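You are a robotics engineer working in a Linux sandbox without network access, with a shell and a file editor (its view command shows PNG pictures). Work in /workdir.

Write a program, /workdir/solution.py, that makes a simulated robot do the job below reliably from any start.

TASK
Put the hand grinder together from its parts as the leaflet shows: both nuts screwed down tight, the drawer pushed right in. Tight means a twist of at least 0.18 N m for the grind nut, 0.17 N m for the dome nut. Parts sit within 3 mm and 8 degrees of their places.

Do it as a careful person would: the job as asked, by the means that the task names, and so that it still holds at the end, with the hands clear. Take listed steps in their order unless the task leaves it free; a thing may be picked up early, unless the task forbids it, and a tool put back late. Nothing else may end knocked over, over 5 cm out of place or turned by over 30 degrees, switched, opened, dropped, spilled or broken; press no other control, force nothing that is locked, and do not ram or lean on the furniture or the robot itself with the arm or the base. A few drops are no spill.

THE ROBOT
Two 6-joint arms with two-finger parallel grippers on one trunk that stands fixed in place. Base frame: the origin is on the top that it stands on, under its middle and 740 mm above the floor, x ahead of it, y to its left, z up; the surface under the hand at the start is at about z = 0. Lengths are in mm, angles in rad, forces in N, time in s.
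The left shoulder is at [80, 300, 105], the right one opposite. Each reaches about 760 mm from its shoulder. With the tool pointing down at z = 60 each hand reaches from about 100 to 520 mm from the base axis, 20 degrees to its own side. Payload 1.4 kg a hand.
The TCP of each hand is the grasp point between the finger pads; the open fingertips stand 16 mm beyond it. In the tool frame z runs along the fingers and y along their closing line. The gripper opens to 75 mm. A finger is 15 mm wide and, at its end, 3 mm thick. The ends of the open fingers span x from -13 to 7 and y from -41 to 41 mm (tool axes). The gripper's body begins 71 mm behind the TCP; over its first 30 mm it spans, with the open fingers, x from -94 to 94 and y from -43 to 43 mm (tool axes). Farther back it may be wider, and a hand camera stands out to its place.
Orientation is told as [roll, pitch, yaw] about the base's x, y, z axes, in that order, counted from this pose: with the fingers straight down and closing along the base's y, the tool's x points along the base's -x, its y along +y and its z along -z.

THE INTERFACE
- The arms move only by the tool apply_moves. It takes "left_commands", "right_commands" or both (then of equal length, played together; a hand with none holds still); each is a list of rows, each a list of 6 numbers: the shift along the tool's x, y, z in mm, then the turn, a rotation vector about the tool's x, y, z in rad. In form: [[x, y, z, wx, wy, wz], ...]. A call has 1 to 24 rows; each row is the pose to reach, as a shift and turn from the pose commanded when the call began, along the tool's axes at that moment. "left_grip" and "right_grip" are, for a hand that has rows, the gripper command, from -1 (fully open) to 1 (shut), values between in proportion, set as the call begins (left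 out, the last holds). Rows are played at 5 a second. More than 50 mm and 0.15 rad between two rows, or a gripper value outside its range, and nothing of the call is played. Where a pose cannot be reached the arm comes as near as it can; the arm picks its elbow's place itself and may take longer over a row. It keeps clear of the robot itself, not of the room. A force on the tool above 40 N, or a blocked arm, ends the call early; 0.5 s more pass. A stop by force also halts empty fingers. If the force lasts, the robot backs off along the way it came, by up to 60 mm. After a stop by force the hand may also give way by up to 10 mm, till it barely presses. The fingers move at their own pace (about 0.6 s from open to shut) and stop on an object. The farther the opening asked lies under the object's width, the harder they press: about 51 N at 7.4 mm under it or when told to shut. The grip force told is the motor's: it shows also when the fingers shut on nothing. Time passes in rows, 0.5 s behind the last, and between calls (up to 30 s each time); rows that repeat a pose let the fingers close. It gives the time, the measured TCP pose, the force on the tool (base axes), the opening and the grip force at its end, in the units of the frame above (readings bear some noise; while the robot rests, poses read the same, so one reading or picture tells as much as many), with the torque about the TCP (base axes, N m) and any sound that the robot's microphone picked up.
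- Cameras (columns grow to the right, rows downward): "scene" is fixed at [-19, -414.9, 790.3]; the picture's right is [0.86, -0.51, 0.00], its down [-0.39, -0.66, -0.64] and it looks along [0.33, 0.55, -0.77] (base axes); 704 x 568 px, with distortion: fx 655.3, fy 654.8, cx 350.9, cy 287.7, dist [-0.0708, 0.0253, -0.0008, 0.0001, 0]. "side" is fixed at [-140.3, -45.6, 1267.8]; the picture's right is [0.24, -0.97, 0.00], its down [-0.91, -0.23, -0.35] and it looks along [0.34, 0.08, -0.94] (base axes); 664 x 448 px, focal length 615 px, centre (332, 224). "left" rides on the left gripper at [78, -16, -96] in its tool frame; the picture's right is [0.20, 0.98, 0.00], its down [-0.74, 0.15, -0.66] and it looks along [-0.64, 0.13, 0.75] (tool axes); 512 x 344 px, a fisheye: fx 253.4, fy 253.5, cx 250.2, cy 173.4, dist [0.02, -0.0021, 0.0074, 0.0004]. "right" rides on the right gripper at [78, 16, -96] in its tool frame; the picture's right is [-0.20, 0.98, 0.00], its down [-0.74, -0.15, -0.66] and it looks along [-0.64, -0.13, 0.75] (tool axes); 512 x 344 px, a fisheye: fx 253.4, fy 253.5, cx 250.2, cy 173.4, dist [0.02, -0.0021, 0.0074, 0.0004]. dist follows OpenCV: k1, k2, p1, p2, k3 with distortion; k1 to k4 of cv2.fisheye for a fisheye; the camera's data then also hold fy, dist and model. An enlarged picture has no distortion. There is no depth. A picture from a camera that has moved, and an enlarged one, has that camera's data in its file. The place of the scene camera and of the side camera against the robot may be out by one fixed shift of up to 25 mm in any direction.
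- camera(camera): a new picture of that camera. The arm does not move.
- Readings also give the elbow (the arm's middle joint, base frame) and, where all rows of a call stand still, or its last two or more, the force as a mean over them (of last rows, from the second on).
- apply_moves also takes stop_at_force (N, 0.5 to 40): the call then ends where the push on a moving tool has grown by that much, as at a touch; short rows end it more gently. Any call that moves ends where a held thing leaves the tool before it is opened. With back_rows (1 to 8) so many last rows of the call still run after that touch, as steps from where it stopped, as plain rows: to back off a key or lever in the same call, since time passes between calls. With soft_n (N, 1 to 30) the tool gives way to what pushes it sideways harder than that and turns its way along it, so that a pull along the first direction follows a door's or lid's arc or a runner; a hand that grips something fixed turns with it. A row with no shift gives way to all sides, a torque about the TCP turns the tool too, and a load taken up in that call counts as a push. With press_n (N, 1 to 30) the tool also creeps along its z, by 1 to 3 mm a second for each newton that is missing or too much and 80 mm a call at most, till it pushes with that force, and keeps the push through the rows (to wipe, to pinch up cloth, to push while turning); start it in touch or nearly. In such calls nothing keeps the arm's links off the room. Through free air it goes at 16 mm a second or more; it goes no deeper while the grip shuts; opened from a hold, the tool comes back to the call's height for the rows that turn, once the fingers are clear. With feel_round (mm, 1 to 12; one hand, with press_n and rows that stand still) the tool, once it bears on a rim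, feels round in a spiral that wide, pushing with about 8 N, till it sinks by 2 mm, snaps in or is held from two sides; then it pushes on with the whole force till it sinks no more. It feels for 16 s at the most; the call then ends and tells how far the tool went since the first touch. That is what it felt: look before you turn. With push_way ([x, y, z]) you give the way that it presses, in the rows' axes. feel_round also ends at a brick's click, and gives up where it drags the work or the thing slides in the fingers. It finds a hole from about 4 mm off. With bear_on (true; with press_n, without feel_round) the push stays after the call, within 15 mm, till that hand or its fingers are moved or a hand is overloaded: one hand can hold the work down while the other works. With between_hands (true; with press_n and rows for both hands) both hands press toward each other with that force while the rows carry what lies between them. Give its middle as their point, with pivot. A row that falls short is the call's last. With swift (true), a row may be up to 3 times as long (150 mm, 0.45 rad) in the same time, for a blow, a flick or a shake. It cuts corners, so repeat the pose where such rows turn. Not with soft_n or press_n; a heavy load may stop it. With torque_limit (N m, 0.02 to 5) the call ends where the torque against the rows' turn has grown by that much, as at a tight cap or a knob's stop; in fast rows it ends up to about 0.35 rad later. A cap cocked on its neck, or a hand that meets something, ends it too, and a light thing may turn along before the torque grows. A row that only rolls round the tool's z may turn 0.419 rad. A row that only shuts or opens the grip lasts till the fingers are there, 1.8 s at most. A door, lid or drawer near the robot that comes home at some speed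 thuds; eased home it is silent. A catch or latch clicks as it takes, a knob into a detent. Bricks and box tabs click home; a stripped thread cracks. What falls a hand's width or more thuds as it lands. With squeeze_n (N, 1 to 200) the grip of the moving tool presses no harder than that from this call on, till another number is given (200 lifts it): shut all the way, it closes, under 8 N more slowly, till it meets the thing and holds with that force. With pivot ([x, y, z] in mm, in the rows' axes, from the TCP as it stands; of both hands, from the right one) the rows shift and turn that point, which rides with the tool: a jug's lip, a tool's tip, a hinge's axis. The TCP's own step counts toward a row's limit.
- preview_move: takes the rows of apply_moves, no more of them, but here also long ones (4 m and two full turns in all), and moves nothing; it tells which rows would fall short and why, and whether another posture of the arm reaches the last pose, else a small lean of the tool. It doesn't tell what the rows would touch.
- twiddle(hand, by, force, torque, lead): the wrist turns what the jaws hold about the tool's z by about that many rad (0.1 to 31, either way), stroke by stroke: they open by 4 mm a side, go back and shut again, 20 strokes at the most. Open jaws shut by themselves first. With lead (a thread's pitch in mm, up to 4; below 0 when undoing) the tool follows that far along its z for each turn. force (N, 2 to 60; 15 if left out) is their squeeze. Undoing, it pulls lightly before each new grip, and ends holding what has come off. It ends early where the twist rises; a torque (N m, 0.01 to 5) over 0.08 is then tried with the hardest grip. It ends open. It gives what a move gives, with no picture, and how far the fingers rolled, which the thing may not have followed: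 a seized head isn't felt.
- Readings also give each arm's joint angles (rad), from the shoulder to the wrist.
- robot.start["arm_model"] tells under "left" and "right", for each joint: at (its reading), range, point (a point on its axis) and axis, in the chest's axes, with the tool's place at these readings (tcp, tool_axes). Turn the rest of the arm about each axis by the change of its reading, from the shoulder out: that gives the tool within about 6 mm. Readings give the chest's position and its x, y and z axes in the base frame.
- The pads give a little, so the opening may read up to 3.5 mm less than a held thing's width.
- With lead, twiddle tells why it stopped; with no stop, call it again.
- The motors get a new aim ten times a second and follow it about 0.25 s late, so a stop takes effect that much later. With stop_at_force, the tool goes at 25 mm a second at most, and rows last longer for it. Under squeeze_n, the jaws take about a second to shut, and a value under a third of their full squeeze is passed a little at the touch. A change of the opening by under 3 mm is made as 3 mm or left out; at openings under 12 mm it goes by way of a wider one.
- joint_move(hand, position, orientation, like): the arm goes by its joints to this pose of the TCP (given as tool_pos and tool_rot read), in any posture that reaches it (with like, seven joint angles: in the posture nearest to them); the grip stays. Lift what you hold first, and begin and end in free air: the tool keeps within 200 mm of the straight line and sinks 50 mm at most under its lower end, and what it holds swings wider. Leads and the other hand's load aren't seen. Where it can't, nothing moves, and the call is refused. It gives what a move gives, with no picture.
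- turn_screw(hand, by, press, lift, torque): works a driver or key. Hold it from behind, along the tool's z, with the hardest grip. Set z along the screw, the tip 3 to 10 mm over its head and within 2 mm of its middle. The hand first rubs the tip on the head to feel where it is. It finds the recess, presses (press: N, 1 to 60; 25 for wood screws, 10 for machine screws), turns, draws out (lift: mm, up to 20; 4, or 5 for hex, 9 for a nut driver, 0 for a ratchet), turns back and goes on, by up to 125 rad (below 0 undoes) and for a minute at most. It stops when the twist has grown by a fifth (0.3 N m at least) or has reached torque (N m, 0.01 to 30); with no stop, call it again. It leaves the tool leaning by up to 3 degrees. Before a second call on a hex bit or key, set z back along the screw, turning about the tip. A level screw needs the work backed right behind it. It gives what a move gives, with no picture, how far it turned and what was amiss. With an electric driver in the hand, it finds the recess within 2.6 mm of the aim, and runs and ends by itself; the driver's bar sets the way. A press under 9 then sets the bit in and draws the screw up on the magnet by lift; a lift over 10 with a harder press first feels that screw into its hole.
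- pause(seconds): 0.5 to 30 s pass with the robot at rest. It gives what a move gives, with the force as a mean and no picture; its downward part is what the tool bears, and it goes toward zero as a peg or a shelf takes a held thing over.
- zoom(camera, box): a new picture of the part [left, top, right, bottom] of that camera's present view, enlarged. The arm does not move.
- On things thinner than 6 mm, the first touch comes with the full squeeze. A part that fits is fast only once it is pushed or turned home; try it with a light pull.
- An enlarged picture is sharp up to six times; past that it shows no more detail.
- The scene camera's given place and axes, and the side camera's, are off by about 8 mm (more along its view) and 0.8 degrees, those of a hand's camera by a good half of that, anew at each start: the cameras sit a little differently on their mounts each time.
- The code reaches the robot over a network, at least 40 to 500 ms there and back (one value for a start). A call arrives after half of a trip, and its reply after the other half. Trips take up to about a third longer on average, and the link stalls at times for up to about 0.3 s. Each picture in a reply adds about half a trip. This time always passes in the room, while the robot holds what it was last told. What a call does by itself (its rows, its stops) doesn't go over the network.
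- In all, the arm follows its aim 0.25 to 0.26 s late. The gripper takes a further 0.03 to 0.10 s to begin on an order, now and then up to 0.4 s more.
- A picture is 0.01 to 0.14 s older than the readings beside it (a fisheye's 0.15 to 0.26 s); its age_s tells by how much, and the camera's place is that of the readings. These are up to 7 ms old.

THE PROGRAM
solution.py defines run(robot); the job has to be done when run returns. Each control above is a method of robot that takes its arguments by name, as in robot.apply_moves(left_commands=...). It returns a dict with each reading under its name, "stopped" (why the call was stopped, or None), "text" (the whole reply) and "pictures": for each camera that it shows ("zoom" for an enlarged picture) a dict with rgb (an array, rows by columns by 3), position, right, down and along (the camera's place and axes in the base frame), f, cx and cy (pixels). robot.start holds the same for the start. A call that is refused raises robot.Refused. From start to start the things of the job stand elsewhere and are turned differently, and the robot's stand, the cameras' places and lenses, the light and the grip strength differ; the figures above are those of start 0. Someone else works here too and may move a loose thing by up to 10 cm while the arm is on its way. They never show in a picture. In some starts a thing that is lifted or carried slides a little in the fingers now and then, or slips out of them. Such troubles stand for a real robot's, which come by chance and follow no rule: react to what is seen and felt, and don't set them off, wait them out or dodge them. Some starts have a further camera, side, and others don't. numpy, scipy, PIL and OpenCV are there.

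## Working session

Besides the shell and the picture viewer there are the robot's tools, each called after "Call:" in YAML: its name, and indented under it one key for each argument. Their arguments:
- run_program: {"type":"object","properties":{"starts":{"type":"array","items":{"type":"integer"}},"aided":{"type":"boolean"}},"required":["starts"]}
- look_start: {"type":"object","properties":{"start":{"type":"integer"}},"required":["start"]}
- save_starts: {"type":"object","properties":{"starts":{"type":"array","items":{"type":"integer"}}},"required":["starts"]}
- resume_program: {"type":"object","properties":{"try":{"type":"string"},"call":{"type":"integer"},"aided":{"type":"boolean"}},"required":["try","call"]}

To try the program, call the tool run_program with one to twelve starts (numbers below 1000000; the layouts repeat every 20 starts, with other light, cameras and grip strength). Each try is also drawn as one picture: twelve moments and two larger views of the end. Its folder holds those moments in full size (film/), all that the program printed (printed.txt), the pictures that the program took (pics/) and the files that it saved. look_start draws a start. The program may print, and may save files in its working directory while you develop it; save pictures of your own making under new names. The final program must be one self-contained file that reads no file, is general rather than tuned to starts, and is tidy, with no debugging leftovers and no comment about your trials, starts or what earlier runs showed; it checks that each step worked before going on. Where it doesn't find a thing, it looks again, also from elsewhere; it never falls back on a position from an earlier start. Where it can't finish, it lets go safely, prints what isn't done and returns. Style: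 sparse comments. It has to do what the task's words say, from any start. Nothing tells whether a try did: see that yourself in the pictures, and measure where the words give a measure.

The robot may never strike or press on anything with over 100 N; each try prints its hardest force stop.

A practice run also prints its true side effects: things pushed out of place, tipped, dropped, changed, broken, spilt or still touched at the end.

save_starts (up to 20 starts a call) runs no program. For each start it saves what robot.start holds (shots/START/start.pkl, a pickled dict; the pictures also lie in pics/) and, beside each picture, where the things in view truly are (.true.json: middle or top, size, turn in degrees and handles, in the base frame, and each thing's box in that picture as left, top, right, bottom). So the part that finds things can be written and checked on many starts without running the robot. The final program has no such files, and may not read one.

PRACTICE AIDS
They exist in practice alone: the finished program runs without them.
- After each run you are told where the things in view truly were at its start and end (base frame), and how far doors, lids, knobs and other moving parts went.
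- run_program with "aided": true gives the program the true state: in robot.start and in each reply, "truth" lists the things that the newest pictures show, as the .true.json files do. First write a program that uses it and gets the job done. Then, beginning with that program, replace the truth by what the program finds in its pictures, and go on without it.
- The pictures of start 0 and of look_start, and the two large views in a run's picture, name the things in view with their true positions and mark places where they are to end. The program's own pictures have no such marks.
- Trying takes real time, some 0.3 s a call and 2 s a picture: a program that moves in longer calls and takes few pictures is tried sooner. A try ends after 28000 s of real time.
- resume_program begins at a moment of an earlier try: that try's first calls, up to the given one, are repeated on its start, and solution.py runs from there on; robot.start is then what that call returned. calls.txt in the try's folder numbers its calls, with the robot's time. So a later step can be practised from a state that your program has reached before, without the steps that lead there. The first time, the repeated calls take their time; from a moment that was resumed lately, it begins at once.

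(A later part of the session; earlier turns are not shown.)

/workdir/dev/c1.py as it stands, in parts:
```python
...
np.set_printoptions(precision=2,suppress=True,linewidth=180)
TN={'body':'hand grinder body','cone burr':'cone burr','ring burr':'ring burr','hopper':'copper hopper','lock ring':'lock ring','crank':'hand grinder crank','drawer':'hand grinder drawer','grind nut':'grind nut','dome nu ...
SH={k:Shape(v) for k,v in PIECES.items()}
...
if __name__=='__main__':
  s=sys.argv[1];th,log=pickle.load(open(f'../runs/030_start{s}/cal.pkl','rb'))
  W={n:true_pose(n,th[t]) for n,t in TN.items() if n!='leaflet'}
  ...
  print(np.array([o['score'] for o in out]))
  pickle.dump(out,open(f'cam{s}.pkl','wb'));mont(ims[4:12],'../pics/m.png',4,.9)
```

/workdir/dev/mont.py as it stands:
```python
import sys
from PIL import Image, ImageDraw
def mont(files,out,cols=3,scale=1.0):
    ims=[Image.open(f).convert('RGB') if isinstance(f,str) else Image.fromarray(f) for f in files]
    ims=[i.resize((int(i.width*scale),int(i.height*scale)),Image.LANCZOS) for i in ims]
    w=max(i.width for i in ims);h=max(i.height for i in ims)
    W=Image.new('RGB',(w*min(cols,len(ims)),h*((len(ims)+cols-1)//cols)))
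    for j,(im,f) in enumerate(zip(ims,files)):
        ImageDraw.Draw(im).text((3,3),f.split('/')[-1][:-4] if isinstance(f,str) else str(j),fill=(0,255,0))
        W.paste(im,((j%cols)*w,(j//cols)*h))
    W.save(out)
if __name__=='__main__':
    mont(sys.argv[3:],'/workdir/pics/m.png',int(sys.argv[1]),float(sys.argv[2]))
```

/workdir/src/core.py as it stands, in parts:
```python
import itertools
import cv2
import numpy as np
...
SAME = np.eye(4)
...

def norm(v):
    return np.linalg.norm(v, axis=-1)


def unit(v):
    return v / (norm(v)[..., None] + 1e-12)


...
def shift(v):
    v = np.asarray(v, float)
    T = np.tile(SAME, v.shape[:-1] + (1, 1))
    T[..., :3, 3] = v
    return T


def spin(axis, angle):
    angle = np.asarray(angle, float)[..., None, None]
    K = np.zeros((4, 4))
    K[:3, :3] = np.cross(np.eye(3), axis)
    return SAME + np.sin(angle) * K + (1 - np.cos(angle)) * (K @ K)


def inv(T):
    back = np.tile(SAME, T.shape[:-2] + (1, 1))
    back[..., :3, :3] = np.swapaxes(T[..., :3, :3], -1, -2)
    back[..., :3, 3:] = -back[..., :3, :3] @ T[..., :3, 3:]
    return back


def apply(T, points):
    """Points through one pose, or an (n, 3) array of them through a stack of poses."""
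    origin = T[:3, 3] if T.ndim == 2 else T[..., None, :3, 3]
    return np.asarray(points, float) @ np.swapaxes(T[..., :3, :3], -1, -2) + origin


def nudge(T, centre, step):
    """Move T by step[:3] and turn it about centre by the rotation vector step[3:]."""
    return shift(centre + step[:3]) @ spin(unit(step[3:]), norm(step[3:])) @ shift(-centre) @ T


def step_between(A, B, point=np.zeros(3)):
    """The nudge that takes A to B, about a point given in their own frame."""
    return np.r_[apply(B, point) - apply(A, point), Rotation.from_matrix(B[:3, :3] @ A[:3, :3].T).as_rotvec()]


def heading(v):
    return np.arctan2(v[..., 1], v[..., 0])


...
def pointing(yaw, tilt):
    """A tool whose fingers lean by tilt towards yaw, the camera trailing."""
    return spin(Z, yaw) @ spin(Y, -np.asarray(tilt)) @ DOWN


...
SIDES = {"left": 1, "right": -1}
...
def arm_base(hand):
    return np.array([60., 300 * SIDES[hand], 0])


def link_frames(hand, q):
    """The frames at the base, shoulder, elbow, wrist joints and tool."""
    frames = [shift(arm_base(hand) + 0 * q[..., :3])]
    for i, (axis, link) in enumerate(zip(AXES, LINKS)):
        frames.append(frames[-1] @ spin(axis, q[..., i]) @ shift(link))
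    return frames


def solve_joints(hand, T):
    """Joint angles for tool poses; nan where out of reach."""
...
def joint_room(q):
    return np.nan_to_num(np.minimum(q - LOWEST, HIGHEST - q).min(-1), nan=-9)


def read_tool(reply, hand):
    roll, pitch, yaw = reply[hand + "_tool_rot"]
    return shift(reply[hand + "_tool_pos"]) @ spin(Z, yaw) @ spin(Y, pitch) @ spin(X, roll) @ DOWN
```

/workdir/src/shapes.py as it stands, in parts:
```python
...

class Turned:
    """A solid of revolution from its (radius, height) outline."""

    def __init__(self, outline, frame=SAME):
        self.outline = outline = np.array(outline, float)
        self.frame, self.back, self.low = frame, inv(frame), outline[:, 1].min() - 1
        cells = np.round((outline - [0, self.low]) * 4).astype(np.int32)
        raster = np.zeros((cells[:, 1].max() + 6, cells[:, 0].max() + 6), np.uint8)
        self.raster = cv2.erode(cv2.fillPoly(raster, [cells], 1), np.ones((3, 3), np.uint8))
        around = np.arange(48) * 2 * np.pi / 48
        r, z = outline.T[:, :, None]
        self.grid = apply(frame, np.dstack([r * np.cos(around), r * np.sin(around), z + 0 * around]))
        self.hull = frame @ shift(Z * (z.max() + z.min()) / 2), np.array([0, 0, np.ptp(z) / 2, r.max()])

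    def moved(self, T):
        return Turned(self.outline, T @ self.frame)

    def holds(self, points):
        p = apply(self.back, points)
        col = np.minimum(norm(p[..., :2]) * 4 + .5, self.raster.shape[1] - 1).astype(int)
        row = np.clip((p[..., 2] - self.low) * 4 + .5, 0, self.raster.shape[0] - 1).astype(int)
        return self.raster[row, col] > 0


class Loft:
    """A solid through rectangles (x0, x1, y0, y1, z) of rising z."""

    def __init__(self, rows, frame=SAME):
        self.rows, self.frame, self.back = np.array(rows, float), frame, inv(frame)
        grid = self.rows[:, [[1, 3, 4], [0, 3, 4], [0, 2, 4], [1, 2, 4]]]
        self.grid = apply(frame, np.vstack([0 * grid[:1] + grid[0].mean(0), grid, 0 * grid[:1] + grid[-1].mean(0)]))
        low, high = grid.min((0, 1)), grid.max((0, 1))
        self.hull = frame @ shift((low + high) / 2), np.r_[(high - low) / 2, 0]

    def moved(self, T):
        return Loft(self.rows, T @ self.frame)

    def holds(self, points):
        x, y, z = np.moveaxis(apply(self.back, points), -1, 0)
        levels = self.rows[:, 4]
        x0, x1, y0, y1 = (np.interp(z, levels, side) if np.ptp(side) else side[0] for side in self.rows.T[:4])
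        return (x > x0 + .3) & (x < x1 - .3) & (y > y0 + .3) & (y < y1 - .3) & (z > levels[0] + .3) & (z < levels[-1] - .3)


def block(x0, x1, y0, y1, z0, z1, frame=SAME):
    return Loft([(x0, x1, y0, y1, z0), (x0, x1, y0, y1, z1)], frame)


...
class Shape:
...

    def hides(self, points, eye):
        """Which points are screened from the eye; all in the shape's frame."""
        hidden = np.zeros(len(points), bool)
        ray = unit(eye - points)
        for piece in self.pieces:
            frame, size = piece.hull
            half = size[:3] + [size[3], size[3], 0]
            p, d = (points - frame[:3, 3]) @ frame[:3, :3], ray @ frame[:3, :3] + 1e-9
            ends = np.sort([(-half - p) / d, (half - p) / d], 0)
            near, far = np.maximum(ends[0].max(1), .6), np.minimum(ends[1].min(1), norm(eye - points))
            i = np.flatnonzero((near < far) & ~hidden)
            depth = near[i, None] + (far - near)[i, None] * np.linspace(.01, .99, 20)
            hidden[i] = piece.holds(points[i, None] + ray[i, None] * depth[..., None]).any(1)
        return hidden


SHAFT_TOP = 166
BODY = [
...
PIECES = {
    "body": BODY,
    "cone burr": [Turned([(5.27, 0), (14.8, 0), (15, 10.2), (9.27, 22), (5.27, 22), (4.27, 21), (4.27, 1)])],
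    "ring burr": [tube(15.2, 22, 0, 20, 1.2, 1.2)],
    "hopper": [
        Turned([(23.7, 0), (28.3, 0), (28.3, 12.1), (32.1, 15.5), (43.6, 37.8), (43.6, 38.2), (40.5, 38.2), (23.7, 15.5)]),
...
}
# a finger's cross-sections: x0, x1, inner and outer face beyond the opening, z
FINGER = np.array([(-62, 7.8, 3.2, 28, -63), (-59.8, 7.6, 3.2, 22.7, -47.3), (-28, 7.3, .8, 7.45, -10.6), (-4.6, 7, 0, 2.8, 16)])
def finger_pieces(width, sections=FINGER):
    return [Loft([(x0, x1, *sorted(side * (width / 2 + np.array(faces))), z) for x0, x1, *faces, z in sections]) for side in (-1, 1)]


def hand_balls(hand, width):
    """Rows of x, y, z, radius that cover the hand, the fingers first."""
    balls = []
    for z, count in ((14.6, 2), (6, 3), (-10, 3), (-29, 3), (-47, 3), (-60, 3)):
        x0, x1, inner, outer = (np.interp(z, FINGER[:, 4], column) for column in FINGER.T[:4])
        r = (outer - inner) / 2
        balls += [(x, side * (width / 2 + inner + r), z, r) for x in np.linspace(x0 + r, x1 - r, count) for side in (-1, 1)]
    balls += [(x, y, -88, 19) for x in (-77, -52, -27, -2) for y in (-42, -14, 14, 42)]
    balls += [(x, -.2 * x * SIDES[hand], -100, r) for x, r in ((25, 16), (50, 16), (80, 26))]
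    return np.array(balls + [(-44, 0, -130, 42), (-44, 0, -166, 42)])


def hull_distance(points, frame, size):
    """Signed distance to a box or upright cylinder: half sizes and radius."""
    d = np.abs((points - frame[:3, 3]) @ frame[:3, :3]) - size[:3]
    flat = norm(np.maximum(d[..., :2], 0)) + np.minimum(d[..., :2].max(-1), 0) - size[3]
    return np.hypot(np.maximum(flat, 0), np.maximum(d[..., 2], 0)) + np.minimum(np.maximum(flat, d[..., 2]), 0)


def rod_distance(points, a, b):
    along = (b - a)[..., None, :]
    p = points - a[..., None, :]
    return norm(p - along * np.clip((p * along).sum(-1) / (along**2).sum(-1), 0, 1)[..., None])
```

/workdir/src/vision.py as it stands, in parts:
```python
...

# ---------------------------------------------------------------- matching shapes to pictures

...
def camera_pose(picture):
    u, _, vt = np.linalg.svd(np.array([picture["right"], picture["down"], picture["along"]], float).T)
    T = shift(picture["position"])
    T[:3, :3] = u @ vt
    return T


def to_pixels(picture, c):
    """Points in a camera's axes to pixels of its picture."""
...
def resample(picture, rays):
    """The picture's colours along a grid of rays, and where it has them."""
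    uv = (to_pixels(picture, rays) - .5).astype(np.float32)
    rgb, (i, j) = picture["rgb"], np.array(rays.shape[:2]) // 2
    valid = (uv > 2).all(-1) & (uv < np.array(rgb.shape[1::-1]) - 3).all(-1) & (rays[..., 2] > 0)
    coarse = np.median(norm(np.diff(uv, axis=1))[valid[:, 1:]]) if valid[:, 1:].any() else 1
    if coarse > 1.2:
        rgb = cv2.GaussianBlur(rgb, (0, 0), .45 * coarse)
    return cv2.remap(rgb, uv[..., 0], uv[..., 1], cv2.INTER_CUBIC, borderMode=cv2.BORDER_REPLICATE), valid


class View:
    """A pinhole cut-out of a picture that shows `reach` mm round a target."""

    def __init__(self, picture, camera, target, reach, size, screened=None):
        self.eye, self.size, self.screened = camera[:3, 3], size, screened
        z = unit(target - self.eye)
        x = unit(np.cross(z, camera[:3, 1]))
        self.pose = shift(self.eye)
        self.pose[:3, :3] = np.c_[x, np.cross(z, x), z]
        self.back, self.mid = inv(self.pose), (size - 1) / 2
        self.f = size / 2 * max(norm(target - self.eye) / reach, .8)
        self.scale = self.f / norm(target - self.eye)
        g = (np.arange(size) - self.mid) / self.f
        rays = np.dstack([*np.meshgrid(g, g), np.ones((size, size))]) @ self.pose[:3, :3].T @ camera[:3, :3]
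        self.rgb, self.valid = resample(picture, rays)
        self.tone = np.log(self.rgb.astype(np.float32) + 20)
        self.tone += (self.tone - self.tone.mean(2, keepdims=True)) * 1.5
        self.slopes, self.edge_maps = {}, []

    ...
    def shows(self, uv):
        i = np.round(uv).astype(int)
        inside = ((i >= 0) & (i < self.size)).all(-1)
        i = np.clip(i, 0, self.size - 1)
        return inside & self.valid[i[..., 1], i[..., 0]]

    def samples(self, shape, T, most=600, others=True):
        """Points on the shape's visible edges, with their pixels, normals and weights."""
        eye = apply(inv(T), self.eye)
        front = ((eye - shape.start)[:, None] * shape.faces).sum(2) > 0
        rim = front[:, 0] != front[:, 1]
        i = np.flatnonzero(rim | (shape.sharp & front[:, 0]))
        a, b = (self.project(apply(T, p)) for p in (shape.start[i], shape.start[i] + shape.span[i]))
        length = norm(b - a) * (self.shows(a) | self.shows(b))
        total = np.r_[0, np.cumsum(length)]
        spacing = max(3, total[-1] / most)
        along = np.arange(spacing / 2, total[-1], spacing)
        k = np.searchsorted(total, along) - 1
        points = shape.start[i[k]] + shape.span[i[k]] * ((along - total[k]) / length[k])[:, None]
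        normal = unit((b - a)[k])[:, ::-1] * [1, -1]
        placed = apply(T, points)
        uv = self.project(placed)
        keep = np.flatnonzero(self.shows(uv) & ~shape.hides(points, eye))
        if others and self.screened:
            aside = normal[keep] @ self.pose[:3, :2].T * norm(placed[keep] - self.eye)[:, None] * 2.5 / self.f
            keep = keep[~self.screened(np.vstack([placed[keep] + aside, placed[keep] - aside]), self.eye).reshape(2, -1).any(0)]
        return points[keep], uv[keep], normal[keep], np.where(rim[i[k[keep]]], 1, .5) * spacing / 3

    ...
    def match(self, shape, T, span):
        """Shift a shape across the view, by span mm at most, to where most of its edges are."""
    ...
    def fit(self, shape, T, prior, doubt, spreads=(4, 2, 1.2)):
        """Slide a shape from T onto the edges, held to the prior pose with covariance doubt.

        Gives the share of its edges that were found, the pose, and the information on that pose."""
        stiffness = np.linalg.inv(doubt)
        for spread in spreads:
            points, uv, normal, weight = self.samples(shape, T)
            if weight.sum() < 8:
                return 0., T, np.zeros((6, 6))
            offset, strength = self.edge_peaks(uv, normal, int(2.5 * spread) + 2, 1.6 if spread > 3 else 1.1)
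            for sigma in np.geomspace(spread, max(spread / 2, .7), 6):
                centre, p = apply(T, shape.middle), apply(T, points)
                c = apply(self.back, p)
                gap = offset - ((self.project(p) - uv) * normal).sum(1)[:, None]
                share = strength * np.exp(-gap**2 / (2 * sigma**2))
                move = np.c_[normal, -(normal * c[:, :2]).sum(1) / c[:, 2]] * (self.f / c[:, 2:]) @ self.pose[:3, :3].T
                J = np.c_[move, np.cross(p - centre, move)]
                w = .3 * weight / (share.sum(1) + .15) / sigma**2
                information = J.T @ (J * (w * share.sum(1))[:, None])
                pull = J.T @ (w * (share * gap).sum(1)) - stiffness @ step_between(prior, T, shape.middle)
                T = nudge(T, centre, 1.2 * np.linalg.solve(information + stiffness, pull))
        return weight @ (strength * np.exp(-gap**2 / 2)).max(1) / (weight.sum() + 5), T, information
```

```bash
cd /workdir/src; python3 - <<'E'
s=open('shapes.py').read()
s=s.replace('''def hand_balls(hand, width):''','''def arm_pieces(hand, frames, width):
    tool, aside = frames[6], -16 * SIDES[hand]
    return [piece.moved(tool) for piece in finger_pieces(width)] + [
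        block(-94, 15, -60, 60, -101, -70, tool), block(-80, -8, -38, 38, -166, -100, tool),
        block(-38, 38, -45, 45, -74, 38, frames[4]), block(-35, 35, -38, 38, -245, 35, frames[3]),
        block(-35, 100, -45, 45, -290, -200, frames[3]), block(-42, 42, -42, 42, -300, 0, frames[2]),
        block(-45, 45, -45, 45, 0, 145, frames[0]), block(15, 100, aside - 22, aside + 22, -120, -78, tool)]


def hand_balls(hand, width):''')
open('shapes.py','w').write(s)
s=open('vision.py').read()
s=s.replace("    rgb, (i, j) = picture[\"rgb\"], np.array(rays.shape[:2]) // 2\n","    rgb = picture[\"rgb\"]\n")
open('vision.py','w').write(s)
E
cat > world.py <<'E'
from vision import *

# ---------------------------------------------------------------- what is known

DEG = np.pi / 180
FOUND = .42


class Trouble(Exception):
    """A step could not be done."""


def spreads(mm, degrees):
    return np.r_[np.broadcast_to(mm, 3), np.broadcast_to(degrees, 3) * DEG]


def twist(step, centre=np.zeros(3)):
    return nudge(SAME, centre, step)


class World:
    """The places of things and the errors of arms and cameras, kept in one Kalman filter."""

    WANDER = spreads(1, .25)

    def __init__(self, robot):
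        self.robot, self.lenses = robot, robot.start["pictures"]
        self.state, self.doubt, self.slots = np.zeros(0), np.zeros((0, 0)), {}
        self.shapes = {name: Shape(pieces) for name, pieces in PIECES.items()}
        self.anchors, self.holders, self.joints, self.widths, self.mounts = {}, {}, {}, {}, {}
        for name, picture in self.lenses.items():
            self.mounts[name] = camera_pose(picture)
            self.reset((name, "camera"), spreads(3, .5) if name in SIDES else spreads(18, .7))
        for hand in SIDES:
            self.mounts[hand] = inv(read_tool(robot.start, hand)) @ self.mounts[hand]
            self.reset((hand, "joints"), np.array([1, 1, 1.2, 2.8, 1.6, 1.6]) * DEG)
            self.reset((hand, "base"), spreads([9, 6, 6], [.5, 1, .1]))
            self.reset((hand, "tool"), spreads(2, .3))
            self.reset((hand, "wander"), self.WANDER)
        self.note(robot.start)

    def reset(self, key, spread):
        if key not in self.slots:
            self.slots[key] = np.arange(6) + len(self.state)
            self.state, self.doubt = np.pad(self.state, (0, 6)), np.pad(self.doubt, (0, 6))
        i = self.slots[key]
        self.state[i] = self.doubt[i] = self.doubt[:, i] = 0
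        self.doubt[i, i] = spread**2

    def loosen(self, key, spread):
        self.doubt[self.slots[key], self.slots[key]] += spread**2

    def value(self, key):
        return self.state[self.slots[key]]

    def put(self, name, T, spread, holder=None):
        self.anchors[name] = inv(self.tool(holder)) @ T if holder else T
        self.holders[name] = holder
        self.reset(name, spread)

    def forget(self, name):
        self.anchors.pop(name, None)

    def note(self, reply):
        self.reply = reply
        for hand in SIDES:
            self.widths[hand] = reply[hand + "_width"]
            self.note_tool(hand, read_tool(reply, hand))

    def note_tool(self, hand, reading):
        """A hand's unexplained error is forgotten as it moves."""
        q = solve_joints(hand, reading)
        if np.isnan(q).any():
            raise Trouble(f"the {hand} arm is stretched out")
        kept = np.exp(-max(norm(q - self.joints.get(hand, q)) - .004, 0) / .6)
        i = self.slots[hand, "wander"]
        self.state[i] *= kept
        self.doubt[i] *= kept
        self.doubt[:, i] *= kept
        self.loosen((hand, "wander"), self.WANDER * np.sqrt(1 - kept**2))
        self.joints[hand] = q

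    def arm_errors(self, hand):
        return twist(self.value((hand, "base")), arm_base(hand)), twist(self.value((hand, "tool")) + self.value((hand, "wander")))

    def frames(self, hand, q):
        base, tool = self.arm_errors(hand)
        frames = [base @ frame for frame in link_frames(hand, q + self.value((hand, "joints")))]
        return frames[:-1] + [frames[-1] @ tool]

    def joints_for(self, hand, T):
        base, tool = self.arm_errors(hand)
        return solve_joints(hand, inv(base) @ T @ inv(tool)) - self.value((hand, "joints"))

    def tool(self, hand):
        return self.frames(hand, self.joints[hand])[-1]

    def camera(self, name):
        T = self.mounts[name] @ twist(self.value((name, "camera")))
        return self.tool(name) @ T if name in SIDES else T

    def pose(self, name):
        T = self.anchors[name]
        if self.holders[name]:
            T = self.tool(self.holders[name]) @ T
        return nudge(T, apply(T, self.shapes[name].middle), self.value(name))

    def middle(self, name):
        return apply(self.pose(name), self.shapes[name].middle)

    def solids(self, without=()):
        """All that stands about, by name, as pieces in the base frame."""
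        found = {hand: arm_pieces(hand, self.frames(hand, self.joints[hand]), self.widths[hand]) for hand in SIDES}
        found["trunk"] = [Turned([(0, 0), (55, 0), (55, 60), (30, 60), (30, 500), (0, 500)])]
        for name in self.anchors.keys() - set(without):
            T = self.pose(name)
            found[name] = [piece.moved(T) for piece in self.shapes[name].pieces]
        return {name: pieces for name, pieces in found.items() if name not in without}

    def screen(self, camera, without=()):
        """A test of which points the camera cannot see."""
        solids = self.solids({"board", *without})
        if camera in SIDES:
            solids[camera].pop()
        pieces = sum(solids.values(), [])
        return lambda points, eye: screened(pieces, points, eye)

    def picture(self, camera, target=None, reach=None):
        """A new picture, enlarged on a target if one is given; None if that is out of view."""
        if target is None:
            picture = self.robot.camera(camera=camera)["pictures"][camera]
        else:
            lens, c = self.lenses[camera], apply(inv(self.camera(camera)), target)
            size, uv = np.array(lens["rgb"].shape[1::-1]), to_pixels(lens, c)
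            half = max(lens["f"] * np.arctan(1.15 * reach / norm(c)), size[1] / 10)
            box = np.clip([uv - half, uv + half], 0, size).astype(int)
            if c[2] < 0 or (box[1] - box[0]).min() < half:
                return None
            picture = self.robot.zoom(camera=camera, box=box.ravel().tolist())["pictures"]["zoom"]
        if camera in SIDES:
            self.note_tool(camera, camera_pose(picture) @ inv(self.mounts[camera]))
        return picture

    def sensitivity(self, camera, name):
        """How a thing seems to move in a camera with each entry of the state."""
        T, middle, placed = self.pose(name), self.shapes[name].middle, self.camera(camera)
        J = np.zeros((6, len(self.state)))
        for key, slot in self.slots.items():
            if key == name or key[0] in (camera, self.holders[name]):
                for i in slot:
                    self.state[i] += 1e-4
                    J[:, i] = step_between(T, placed @ inv(self.camera(camera)) @ self.pose(name), middle) / 1e-4
                    self.state[i] -= 1e-4
        return J

    def leeway(self, camera, name):
        J = self.sensitivity(camera, name)
        return J @ self.doubt @ J.T

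    def update(self, camera, name, T, information):
        """Take in that a camera saw a thing at T."""
        J, shape = self.sensitivity(camera, name), self.shapes[name]
        sight = self.middle(name) - self.camera(camera)[:3, 3]
        noise = np.diag(spreads(.1 + norm(sight) / 2000, .1 + 12 / shape.radius) ** 2)
        noise[:3, :3] += np.outer(sight, sight) * (.003 + .06 / shape.radius) ** 2
        noise += np.linalg.inv(information + np.diag(spreads(1e-2, 10)) ** 2)
        news = step_between(self.pose(name), T, shape.middle)
        weight = np.linalg.inv(J @ self.doubt @ J.T + noise)
        self.surprise = news @ weight @ news
        if self.surprise > 30 and name not in SIDES.keys():
            self.loosen(name, np.abs(news))
            weight = np.linalg.inv(J @ self.doubt @ J.T + noise)
        gain = self.doubt @ J.T @ weight
        self.state += gain @ news
        self.doubt -= gain @ J @ self.doubt
        self.doubt = (self.doubt + self.doubt.T) / 2

    def measure(self, camera, picture, name, focus=None, reach=None, least=FOUND):
        """Fit a thing near where it is expected and take the result in. Gives the fit's score."""
        if picture is None:
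            return 0.
        shape, prior, leeway = self.shapes[name], self.pose(name), self.leeway(camera, name)
        placed, screen = self.camera(camera), self.screen(camera, [name])
        span = 3 * np.sqrt(np.linalg.eigvalsh(leeway[:3, :3])[-1]) + 2
        doubt = 3 * leeway + np.diag(spreads(1, 1) ** 2)
        focus, reach = apply(prior, shape.middle) if focus is None else focus, reach or shape.radius
        view = View(picture, placed, focus, reach + span, 160, screen)
        turns = np.linspace(-1, 1, 5) * 2 * np.sqrt(leeway[5, 5]) if 1e-3 < leeway[5, 5] < .1 else [0]
        T = max((view.match(shape, nudge(prior, focus, np.r_[0, 0, 0, 0, 0, a]), span) for a in turns), key=first)[1]
        T = view.fit(shape, T, prior, doubt, (3, 1.5))[1]
        size = int(np.clip(2.2 * reach * picture["f"] / norm(focus - placed[:3, 3]), 120, 240 + 2 * reach))
        view = View(picture, placed, apply(T @ inv(prior), focus), 1.1 * reach + 1, min(size, 440), screen)
        score, T, information = view.fit(shape, T, prior, doubt)
        self.last = view, T
        if score >= least:
            self.update(camera, name, T, information)
        return score

    def look(self, camera, name, least=FOUND):
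        """Measure a thing in a picture of its own."""
        span = 3 * np.sqrt(np.linalg.eigvalsh(self.leeway(camera, name)[:3, :3])[-1])
        picture = self.picture(camera, self.middle(name), self.shapes[name].radius + span + 3)
        return self.measure(camera, picture, name, least=least)

    def calibrate_camera(self, hand, picture):
        """Tie a hand's camera to the fingers that it shows."""
        self.shapes["fingers"] = shape = Shape(finger_pieces(self.widths[hand], FINGER[1:]))
        shape.span[shape.start[:, 2] < -46] = 0
        self.put("fingers", self.tool(hand), spreads(.1, .05), hand)
        score = self.measure(hand, picture, "fingers")
        self.forget("fingers")
        return score
E
python3 - <<'E'
s=open('/workdir/src/shapes.py').read()
a=s.index('    def hides(self, points, eye):');b=s.index('SHAFT_TOP = 166')
s=s[:a].rstrip()+'''


def screened(pieces, points, eye):
    """Which points lie behind any of the pieces, seen from the eye."""
    hidden = np.zeros(len(points), bool)
    if not len(points):
        return hidden
    ray, frames, sizes = unit(eye - points), *(np.array(column) for column in zip(*(piece.hull for piece in pieces)))
    half = (sizes[:, :3] + sizes[:, 3:] * [1, 1, 0])[:, None]
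    p, d = (points - frames[:, None, :3, 3]) @ frames[:, :3, :3], ray @ frames[:, :3, :3] + 1e-9
    a, b = (-half - p) / d, (half - p) / d
    near, far = np.maximum(np.minimum(a, b).max(2), .6), np.minimum(np.maximum(a, b).min(2), norm(eye - points))
    for k in np.flatnonzero((near < far).any(1)):
        i = np.flatnonzero((near[k] < far[k]) & ~hidden)
        depth = near[k, i, None] + (far - near)[k, i, None] * np.linspace(.01, .99, 20)
        hidden[i] = pieces[k].holds(points[i, None] + ray[i, None] * depth[..., None]).any(1)
    return hidden


'''+s[b:]
s=s.replace('''class Turned:
    """A solid of revolution from its (radius, height) outline."""

    def __init__(self, outline, frame=SAME):
        self.outline = outline = np.array(outline, float)
        self.frame, self.back, self.low = frame, inv(frame), outline[:, 1].min() - 1
''','''class Piece:
    """A simple solid: a grid of surface points, an inside test and a hull (frame, half sizes, radius)."""

    def moved(self, T):
        twin = copy.copy(self)
        twin.back, twin.grid, twin.hull = self.back @ inv(T), apply(T, self.grid), (T @ self.hull[0], self.hull[1])
        return twin


class Turned(Piece):
    """A solid of revolution from its (radius, height) outline."""

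    def __init__(self, outline, frame=SAME):
        outline = np.array(outline, float)
        self.back, self.low = inv(frame), outline[:, 1].min() - 1
''').replace('''    def moved(self, T):
        return Turned(self.outline, T @ self.frame)

''','').replace('''    def moved(self, T):
        return Loft(self.rows, T @ self.frame)

''','').replace('class Loft:','class Loft(Piece):').replace("self.rows, self.frame, self.back = np.array(rows, float), frame, inv(frame)","self.rows, self.back = np.array(rows, float), inv(frame)")
s=s.replace('''# a finger's cross''','''TRUNK = Turned([(0, 0), (55, 0), (55, 60), (30, 60), (30, 500), (0, 500)])
# a finger's cross''')
open('/workdir/src/shapes.py','w').write(s)
s=open('/workdir/src/core.py').read()
s=s.replace('import itertools\n','import copy\nimport itertools\n').replace('def norm(v):','def first(pair):\n    return pair[0]\n\n\ndef norm(v):')
open('/workdir/src/core.py','w').write(s)
s=open('/workdir/src/vision.py').read()
s=s.replace('~shape.hides(points, eye)','~screened(shape.pieces, points, eye)').replace('screened=None','screen=None').replace('self.screened = camera[:3, 3], size, screened','self.screen = camera[:3, 3], size, screen').replace('self.screened','self.screen').replace(', others=True','').replace('others and ','')
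s=s.replace('''        return weight @ (strength * np.exp(-gap**2 / 2)).max(1) / (weight.sum() + 5), T, information''','''        return weight @ (strength * np.exp(-gap**2 / 2)).max(1) / (weight.sum() + 5), T, information''')
open('/workdir/src/vision.py','w').write(s)
s=open('/workdir/src/world.py').read()
s=s.replace('[Turned([(0, 0), (55, 0), (55, 60), (30, 60), (30, 500), (0, 500)])]','[TRUNK]')
open('/workdir/src/world.py','w').write(s)
E
```

```text
(no output)
```

```bash
cd /workdir/src; python3 - <<'E'
s=open('world.py').read()
a=s.index('    def calibrate_camera')
s=s[:a]+'''    def measure_fingers(self, camera, picture, hand):
        """Tie a camera to the fingers that its picture shows."""
        self.shapes[hand] = shape = Shape(finger_pieces(self.widths[hand], FINGER[1:]))
        shape.span[shape.start[:, 2] < -46] = 0
        self.put(hand, self.tool(hand), spreads(.1, .05), hand)
        score = self.measure(camera, picture, hand)
        self.forget(hand)
        return score
'''
s=s.replace("        if camera in SIDES:\n            solids[camera].pop()","        if camera in solids:\n            solids[camera].pop()")
s=s.replace("np.diag(spreads(1e-2, 10)) ** 2)","np.diag(spreads(100, 300) ** -2))").replace("name not in SIDES.keys()","name not in SIDES")
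open('world.py','w').write(s)
E
cat > arms.py <<'E'
from world import *

# ---------------------------------------------------------------- moving an arm

LOOKOUTS = np.array([(.45, -.6, 1.7, 1.35, .85, -1.8), (.1, -.25, 1.6, 1.4, .65, -1.85), (-.6, -.45, 1.4, 1.4, -.55, 1.8)])
TIPS = 10


class Arm:
    def __init__(self, world, hand):
        self.world, self.hand = world, hand
        self.lookouts = LOOKOUTS * [SIDES[hand], 1, 1, 1, SIDES[hand], SIDES[hand]]
        self.take_command()

    @property
    def pose(self):
        return self.world.tool(self.hand)

    @property
    def width(self):
        return self.world.widths[self.hand]

    @property
    def load(self):
        return next((name for name in self.world.anchors if self.world.holders[name] == self.hand), None)

    def take_command(self):
        """Rows count from the commanded pose, so make that pose known."""
        self.command = read_tool(self.world.reply, self.hand)
        angles = Rotation.from_matrix((self.command @ DOWN)[:3, :3]).as_euler("xyz")
        self.world.note(self.world.robot.joint_move(hand=self.hand, position=self.command[:3, 3].tolist(), orientation=angles.tolist()))

    def aim(self):
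        return self.world.frames(self.hand, solve_joints(self.hand, self.command))[-1]

    def play(self, joints, opening=None, **options):
        """Run through postures, one a row. False if that was cut short."""
        if np.isnan(joints).any():
            raise Trouble(f"the {self.hand} arm cannot reach")
        poses = link_frames(self.hand, np.clip(joints, LOWEST + .005, HIGHEST - .005))[-1]
        if opening is not None:
            options[self.hand + "_grip"] = float(np.clip(1 - opening / 37.5, -1, 1))
        for i in range(0, len(poses), 24):
            options[self.hand + "_commands"] = [step_between(SAME, inv(self.command) @ T).tolist() for T in poses[i:i + 24]]
            reply = self.world.robot.apply_moves(**options)
            self.world.note(reply)
            self.command = poses[i:i + 24][-1]
            if "commanded pose is now the measured" in reply["text"]:
                self.command = read_tool(reply, self.hand)
                return False
            if reply["stopped"] or "out of reach" in reply["text"]:
                self.take_command()
                return False
        return True

    def follow(self, joints, pace=40, hold=0, **options):
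        """Run along a finely sampled path, by pace mm a row at most."""
        joints = np.vstack([solve_joints(self.hand, self.command), joints])
        T = link_frames(self.hand, joints)[-1]
        turn = np.arccos(np.clip(((T[1:, :3, :3] * T[:-1, :3, :3]).sum((1, 2)) - 1) / 2, -1, 1))
        rows = np.r_[0, np.cumsum(np.maximum(norm(np.diff(T[:, :3, 3], axis=0)) / pace, turn / .125) + 1e-9)]
        if np.isnan(rows).any():
            raise Trouble(f"the {self.hand} arm cannot reach")
        marks = np.r_[np.linspace(0, rows[-1], int(rows[-1]) + 2)[1:], [rows[-1]] * hold]
        return self.play(np.array([np.interp(marks, rows, column) for column in joints.T]).T, **options)

    def glide(self, T, pace=15, **options):
        """Go straight to a pose."""
        start = self.aim()
        step = step_between(start, T)
        line = np.array([nudge(start, start[:3, 3], step * t) for t in np.linspace(0, 1, 9)[1:]])
        return self.follow(self.world.joints_for(self.hand, line), pace, **options)

    def move(self, by, **options):
        return self.glide(shift(by) @ self.aim(), **options)

    def grip(self, opening, rows=4, **options):
        return self.follow(solve_joints(self.hand, self.command), hold=rows, opening=opening, **options)

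    def settle(self, T, within=(.8, .8, 1), tries=5):
        """Work the tool onto a pose against the joints' friction."""
        for _ in range(tries):
            miss, aim = step_between(self.pose, T), self.aim()
            if (np.abs(miss[:3]) < within).all() and norm(miss[3:]) < DEG:
                return True
            lead = step_between(T, aim) + .7 * miss
            self.glide(nudge(T, T[:3, 3], np.clip(lead, -spreads(9, 3), spreads(9, 3))), pace=3, hold=1)
        return False

    def gaps(self, q, width, touch=(), laden=False):
        """The free space round the arm in each posture. The fingertips may come close to what is in `touch`."""
        world, balls = self.world, hand_balls(self.hand, width)
        balls[:, 3] += .05 * np.clip(8 - balls[:, 2], 0, 100)
        frames = world.frames(self.hand, q)
        foot, shoulder, elbow, wrist = (frame[:, :3, 3] for frame in frames[:4])
        points = apply(frames[-1], balls[:-2, :3])
        own = np.min([rod_distance(points, *rod) for rod in ((foot, shoulder), (shoulder, elbow), (elbow, wrist))], 0)
        gaps = (own - balls[:-2, 3] - 42).min(1)
        if laden and self.load:
            outline = apply(inv(self.pose) @ world.pose(self.load), world.shapes[self.load].start)
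            outline = outline[np.unique(np.floor(outline / 12), axis=0, return_index=True)[1]]
            balls = np.vstack([balls, np.c_[outline, np.full(len(outline), 2)]])
        forearm = elbow[:, None] + (wrist - elbow)[:, None] * np.linspace(0, 1, 5)[:, None]
        points, radii = np.hstack([apply(frames[-1], balls[:, :3]), forearm]), np.r_[balls[:, 3], [55] * 5]
        near = np.where(np.arange(len(radii)) < TIPS, 8, 1)
        gaps = np.minimum(gaps, ((points[..., 2] - radii) * (near if touch else 1)).min(1))
        for name, pieces in world.solids([self.hand, self.load]).items():
            for piece in pieces:
                close = hull_distance(frames[-1][:, :3, 3], *piece.hull) < (600 if name in (*SIDES, "trunk") else 230)
                free = (hull_distance(points[close], *piece.hull) - radii) * (near if name in touch else 1)
                gaps[close] = np.minimum(gaps[close], free.min(1, initial=999))
        return gaps

    def route(self, goal, width):
        """A clear path in joint space, as short as random detours find it."""
        start = solve_joints(self.hand, self.command)
        ends = self.gaps(np.array([start, goal]), width, laden=True)
        rng = np.random.default_rng(0)
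        detours = [[], [self.lookouts[0]]]
        for _ in range(150):
            rise = rng.normal(0, [.2, .3, .25, .25, .2, .3]) * rng.uniform(.2, 1.3) - [0, .15, 0, 0, 0, 0]
            detours += [[start + (goal - start) * rng.uniform() + rise], [start + rise, goal + rise]]
        paths = [np.array([start, *np.clip(np.reshape(vias, (-1, 6)), LOWEST + .04, HIGHEST - .04), goal]) for vias in detours]
        legs = [norm(np.diff(path, axis=0) * [350, 400, 400, 220, 170, 100]) for path in paths]
        for i in np.argsort([leg.sum() + 20 * len(leg) for leg in legs]):
            done = np.r_[0, np.cumsum(legs[i])]
            marks = np.linspace(0, done[-1], int(done[-1] / 12) + 2)
            q = np.array([np.interp(marks, done, column) for column in paths[i].T]).T
            need = np.minimum(np.minimum(ends[0] - 2 + .08 * marks, ends[1] - 2 + .08 * marks[::-1]), 22)
            if not np.isnan(solve_joints(self.hand, link_frames(self.hand, q)[-1])).any():
                if all((self.gaps(q[k], width, laden=True) > need[k]).all() for k in (slice(2, None, 5), slice(None))):
                    return q
        raise Trouble(f"no clear way for the {self.hand} arm")

    def travel(self, goal, opening=None):
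        """Go to a pose or a posture round whatever is in the way."""
        q = goal if goal.ndim == 1 else self.world.joints_for(self.hand, goal)
        if joint_room(q) < 0:
            raise Trouble(f"the {self.hand} arm cannot reach")
        if norm(q - self.world.joints[self.hand]) > .03 or opening is not None:
            path = self.route(q, max(self.width, opening or 0))
            if not self.follow(path, 30 if self.load else 42, hold=1, opening=opening) and not self.load:
                raise Trouble(f"the {self.hand} arm was stopped on its way")

    def park(self, lookout=0):
        self.travel(self.lookouts[lookout], None if self.load or self.width > 72 else 75)
E
cd ../dev; cat > aided.py <<'E'
import sys;sys.path.insert(0,'/workdir/src')
from arms import *
import pickle,time
from mont import mont
np.set_printoptions(precision=2,suppress=True,linewidth=180)
TN={'body':'hand grinder body','cone burr':'cone burr','ring burr':'ring burr','hopper':'copper hopper','lock ring':'lock ring','crank':'hand grinder crank','drawer':'hand grinder drawer','grind nut':'grind nut','dome nut':'dome nut','board':'grinder parts board','leaflet':'grinder leaflet'}
SH={k:Shape(v) for k,v in PIECES.items()}
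def true_pose(n,o):
    R=spin(Z,np.radians(o['yaw']));m=SH[n].middle.copy()
    if n=='body': m=np.array([0,3.3,83])
    if n=='leaflet': m=np.array([0,96,133])
    return shift(np.array(o['centre'])-apply(R,m))@R
def truth_of(i):
    import json,glob
    th={}
    for f in glob.glob(f'/workdir/shots/{i%20}/pics/*.true.json'):
        for o in json.load(open(f))['things']: th[o['name']]=o
    return {n:th[t] for n,t in TN.items() if t in th}
def draw(view,items,size=None):
    k=(size or view.size)/view.size;im=cv2.resize(view.rgb,None,fx=k,fy=k,interpolation=cv2.INTER_CUBIC)
    for shape,T in items:
        for u,v in view.samples(shape,T)[1]: cv2.circle(im,(int(((u+.5)*k-.5)*16),int(((v+.5)*k-.5)*16)),9,(0,255,255),-1,cv2.LINE_AA,4)
    return im
def label(im,t): return cv2.putText(im.copy(),t,(2,im.shape[0]-4),0,.4,(255,255,0),1,cv2.LINE_AA)
E
cat > d2.py <<'E'
# survey data: lookout pictures and zooms on the true places
from aided import *
def run(robot):
    w=World(robot);A={h:Arm(w,h) for h in SIDES};log=dict(start=robot.start,pics=[])
    th={o['name']:o for o in robot.start['truth']};log['truth']=th={n:th[t] for n,t in TN.items() if t in th}
    for h,a in A.items():
        a.glide(shift(a.pose[:3,3]+[-40,0,70])@pointing(heading(a.pose[:3,0]*-1),.4),40);a.park()
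    log['reply']=w.reply
    for n,o in th.items(): w.put(n,true_pose(n,o),spreads(1,[.05,.05,.5]) if n!='leaflet' else spreads(15,2))
    for c in w.lenses:
        P=w.picture(c);log['pics'].append((c,None,P));out=[]
        if c in SIDES: out.append(w.measure_fingers(c,P,c))
        for n in('board','body','hopper','drawer','leaflet'):
            if n in th: out.append(w.measure(c,P,n,least=.35))
        print(c,np.array(out))
    for c in SIDES:
        for n in th:
            if n not in('board','leaflet'): log['pics'].append((c,n,w.picture(c,w.middle(n),SH[n].radius+22)))
    pickle.dump(log,open('survey.pkl','wb'))
E
cat > ../solution.py <<'E'
import sys; sys.path.insert(0,'/workdir/dev')
from d2 import run
E
cat > e1.py <<'E'
from aided import *
import types
s=sys.argv[1];th,log=pickle.load(open(f'../runs/030_start{s}/cal.pkl','rb'));th={n:th[t] for n,t in TN.items()}
w=World(types.SimpleNamespace(start=pickle.load(open(f'../shots/{s}/start.pkl','rb'))));ims=[]
for n,o in th.items():
    T=true_pose(n,o);w.put(n,shift([8,-6,0])@T,spreads([20,20,.3],[.05,.05,2 if n in('body','board') else .1]) if n!='leaflet' else spreads(20,2))
seen=set()
for i in [2,5]+list(range(6,len(log),4)):
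    h,tag,cmd,r,P=log[i];w.note(r);out=[];t0=time.time()
    if h not in seen: out.append(('f',round(w.measure_fingers(h,P,h),2)));ims.append(draw(w.last[0],[(w.shapes[h],w.last[1])],380))
    for n in('board','body','hopper','leaflet','lock ring','dome nut') if h not in seen else('body','hopper','grind nut'):
        b=w.middle(n);sc=w.measure(h,P,n,least=.35);out.append((n[:3],round(float(sc),2),int(w.surprise),(apply(w.last[1],SH[n].middle)-b).round(1).tolist()) if sc>.35 else n[:3])
        if h not in seen and n in('board','body','leaflet'): ims.append(draw(w.last[0],[(SH[n],w.last[1])],380))
    seen.add(h)
    if i<30 or i%12==2: print(i,h,*out,round(time.time()-t0,1))
for n in('body','hopper','grind nut'): print(n,w.middle(n)-apply(true_pose(n,th[n]),SH[n].middle))
for k,v in w.slots.items():
    if isinstance(k,tuple) and k[0] in SIDES: print(k,w.state[v]*(57 if k[1]=='joints' else np.array([1,1,1,57,57,57])))
mont(ims,'../pics/m.png',4)
E
python3 e1.py 5
```

```text
2 left ('f', np.float64(0.89)) ('boa', 0.75, 2, [-26.7, -2.2, -19.9]) ('bod', 0.65, 5, [0.9, -1.1, -3.2]) ('hop', 0.5, 13, [2.3, 1.9, 8.8]) ('lea', 0.82, 8, [17.4, 9.2, 3.0]) loc dom 1.0
5 right ('f', np.float64(0.83)) ('boa', 0.79, 3, [-11.7, -0.3, -16.5]) ('bod', 0.56, 7, [1.0, 2.0, -3.9]) hop ('lea', 0.81, 7, [-2.3, -3.8, 2.1]) loc dom 0.9
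6 left ('bod', 0.65, 0, [3.4, 3.0, 1.1]) ('hop', 0.56, 1, [1.1, 0.7, -0.9]) gri 0.4
10 left ('bod', 0.67, 1, [-0.4, -1.9, 1.0]) ('hop', 0.55, 0, [-0.1, 0.9, 0.2]) gri 0.3
14 left ('bod', 0.62, 6, [4.7, 1.4, 1.2]) ('hop', 0.53, 3, [4.2, 0.6, -2.5]) ('gri', 0.5, 0, [1.5, 9.4, 0.9]) 0.4
18 left ('bod', 0.62, 7, [-0.5, -1.7, -0.4]) ('hop', 0.52, 5, [3.2, 0.4, -1.5]) ('gri', 0.53, 5, [-0.9, -0.6, -0.1]) 0.4
22 left ('bod', 0.66, 0, [-0.2, 0.3, -0.6]) ('hop', 0.6, 1, [1.3, 0.7, -0.4]) gri 0.4
26 left ('bod', 0.64, 1, [-2.6, 0.8, -0.7]) ('hop', 0.67, 2, [-0.0, 1.4, -0.3]) gri 0.4
38 left ('bod', 0.63, 0, [0.1, -0.0, -0.1]) ('hop', 0.66, 2, [1.2, 0.3, -0.5]) gri 0.4
50 left ('bod', 0.64, 1, [-0.8, 0.5, 1.1]) ('hop', 0.77, 2, [0.4, 0.2, -0.8]) gri 0.4
62 right ('bod', 0.62, 3, [-1.1, 10.1, 5.3]) ('hop', 0.44, 22, [-1.4, 1.8, 1.7]) gri 0.4
74 right ('bod', 0.63, 8, [-4.5, -3.7, 2.2]) ('hop', 0.42, 12, [0.7, 1.4, -3.4]) gri 0.4
86 right ('bod', 0.64, 1, [1.6, 0.2, 0.2]) ('hop', 0.45, 0, [-0.2, 0.1, 0.4]) ('gri', 0.36, 4, [-1.2, -2.6, 1.0]) 0.4
98 right ('bod', 0.57, 2, [1.8, 0.5, -0.3]) hop ('gri', 0.45, 13, [0.1, -3.2, 1.3]) 0.3
110 right ('bod', 0.62, 7, [0.9, -0.9, -0.1]) ('hop', 0.41, 5, [0.9, -0.5, -1.4]) ('gri', 0.51, 4, [0.7, -0.2, 0.0]) 0.4
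body [8.2  4.06 0.08]
hopper [ 6.26  6.59 -0.11]
grind nut [10.2   1.79 -0.05]
('right', 'camera') [ 0.7   2.72  2.28  0.26  0.46 -0.25]
('left', 'camera') [ 1.96 -4.46  4.45  0.15 -0.01 -0.24]
('left', 'joints') [ 1.7   0.43 -0.45 -3.77  1.82 -0.68]
('left', 'base') [-12.57   2.26  -0.77   0.29  -0.84   0.02]
('left', 'tool') [-0.09 -0.56 -1.6   0.04  0.03 -0.01]
('left', 'wander') [-0.07  0.16 -0.06  0.16  0.03  0.01]
('right', 'joints') [ 0.73  1.22 -0.88 -0.36 -1.71 -0.36]
('right', 'base') [11.05 -7.01 -0.91 -0.13 -1.05  0.01]
('right', 'tool') [ 0.83  1.23 -0.26  0.1   0.16 -0.03]
('right', 'wander') [-0.38  0.31 -0.01  0.02  0.11 -0.  ]
```

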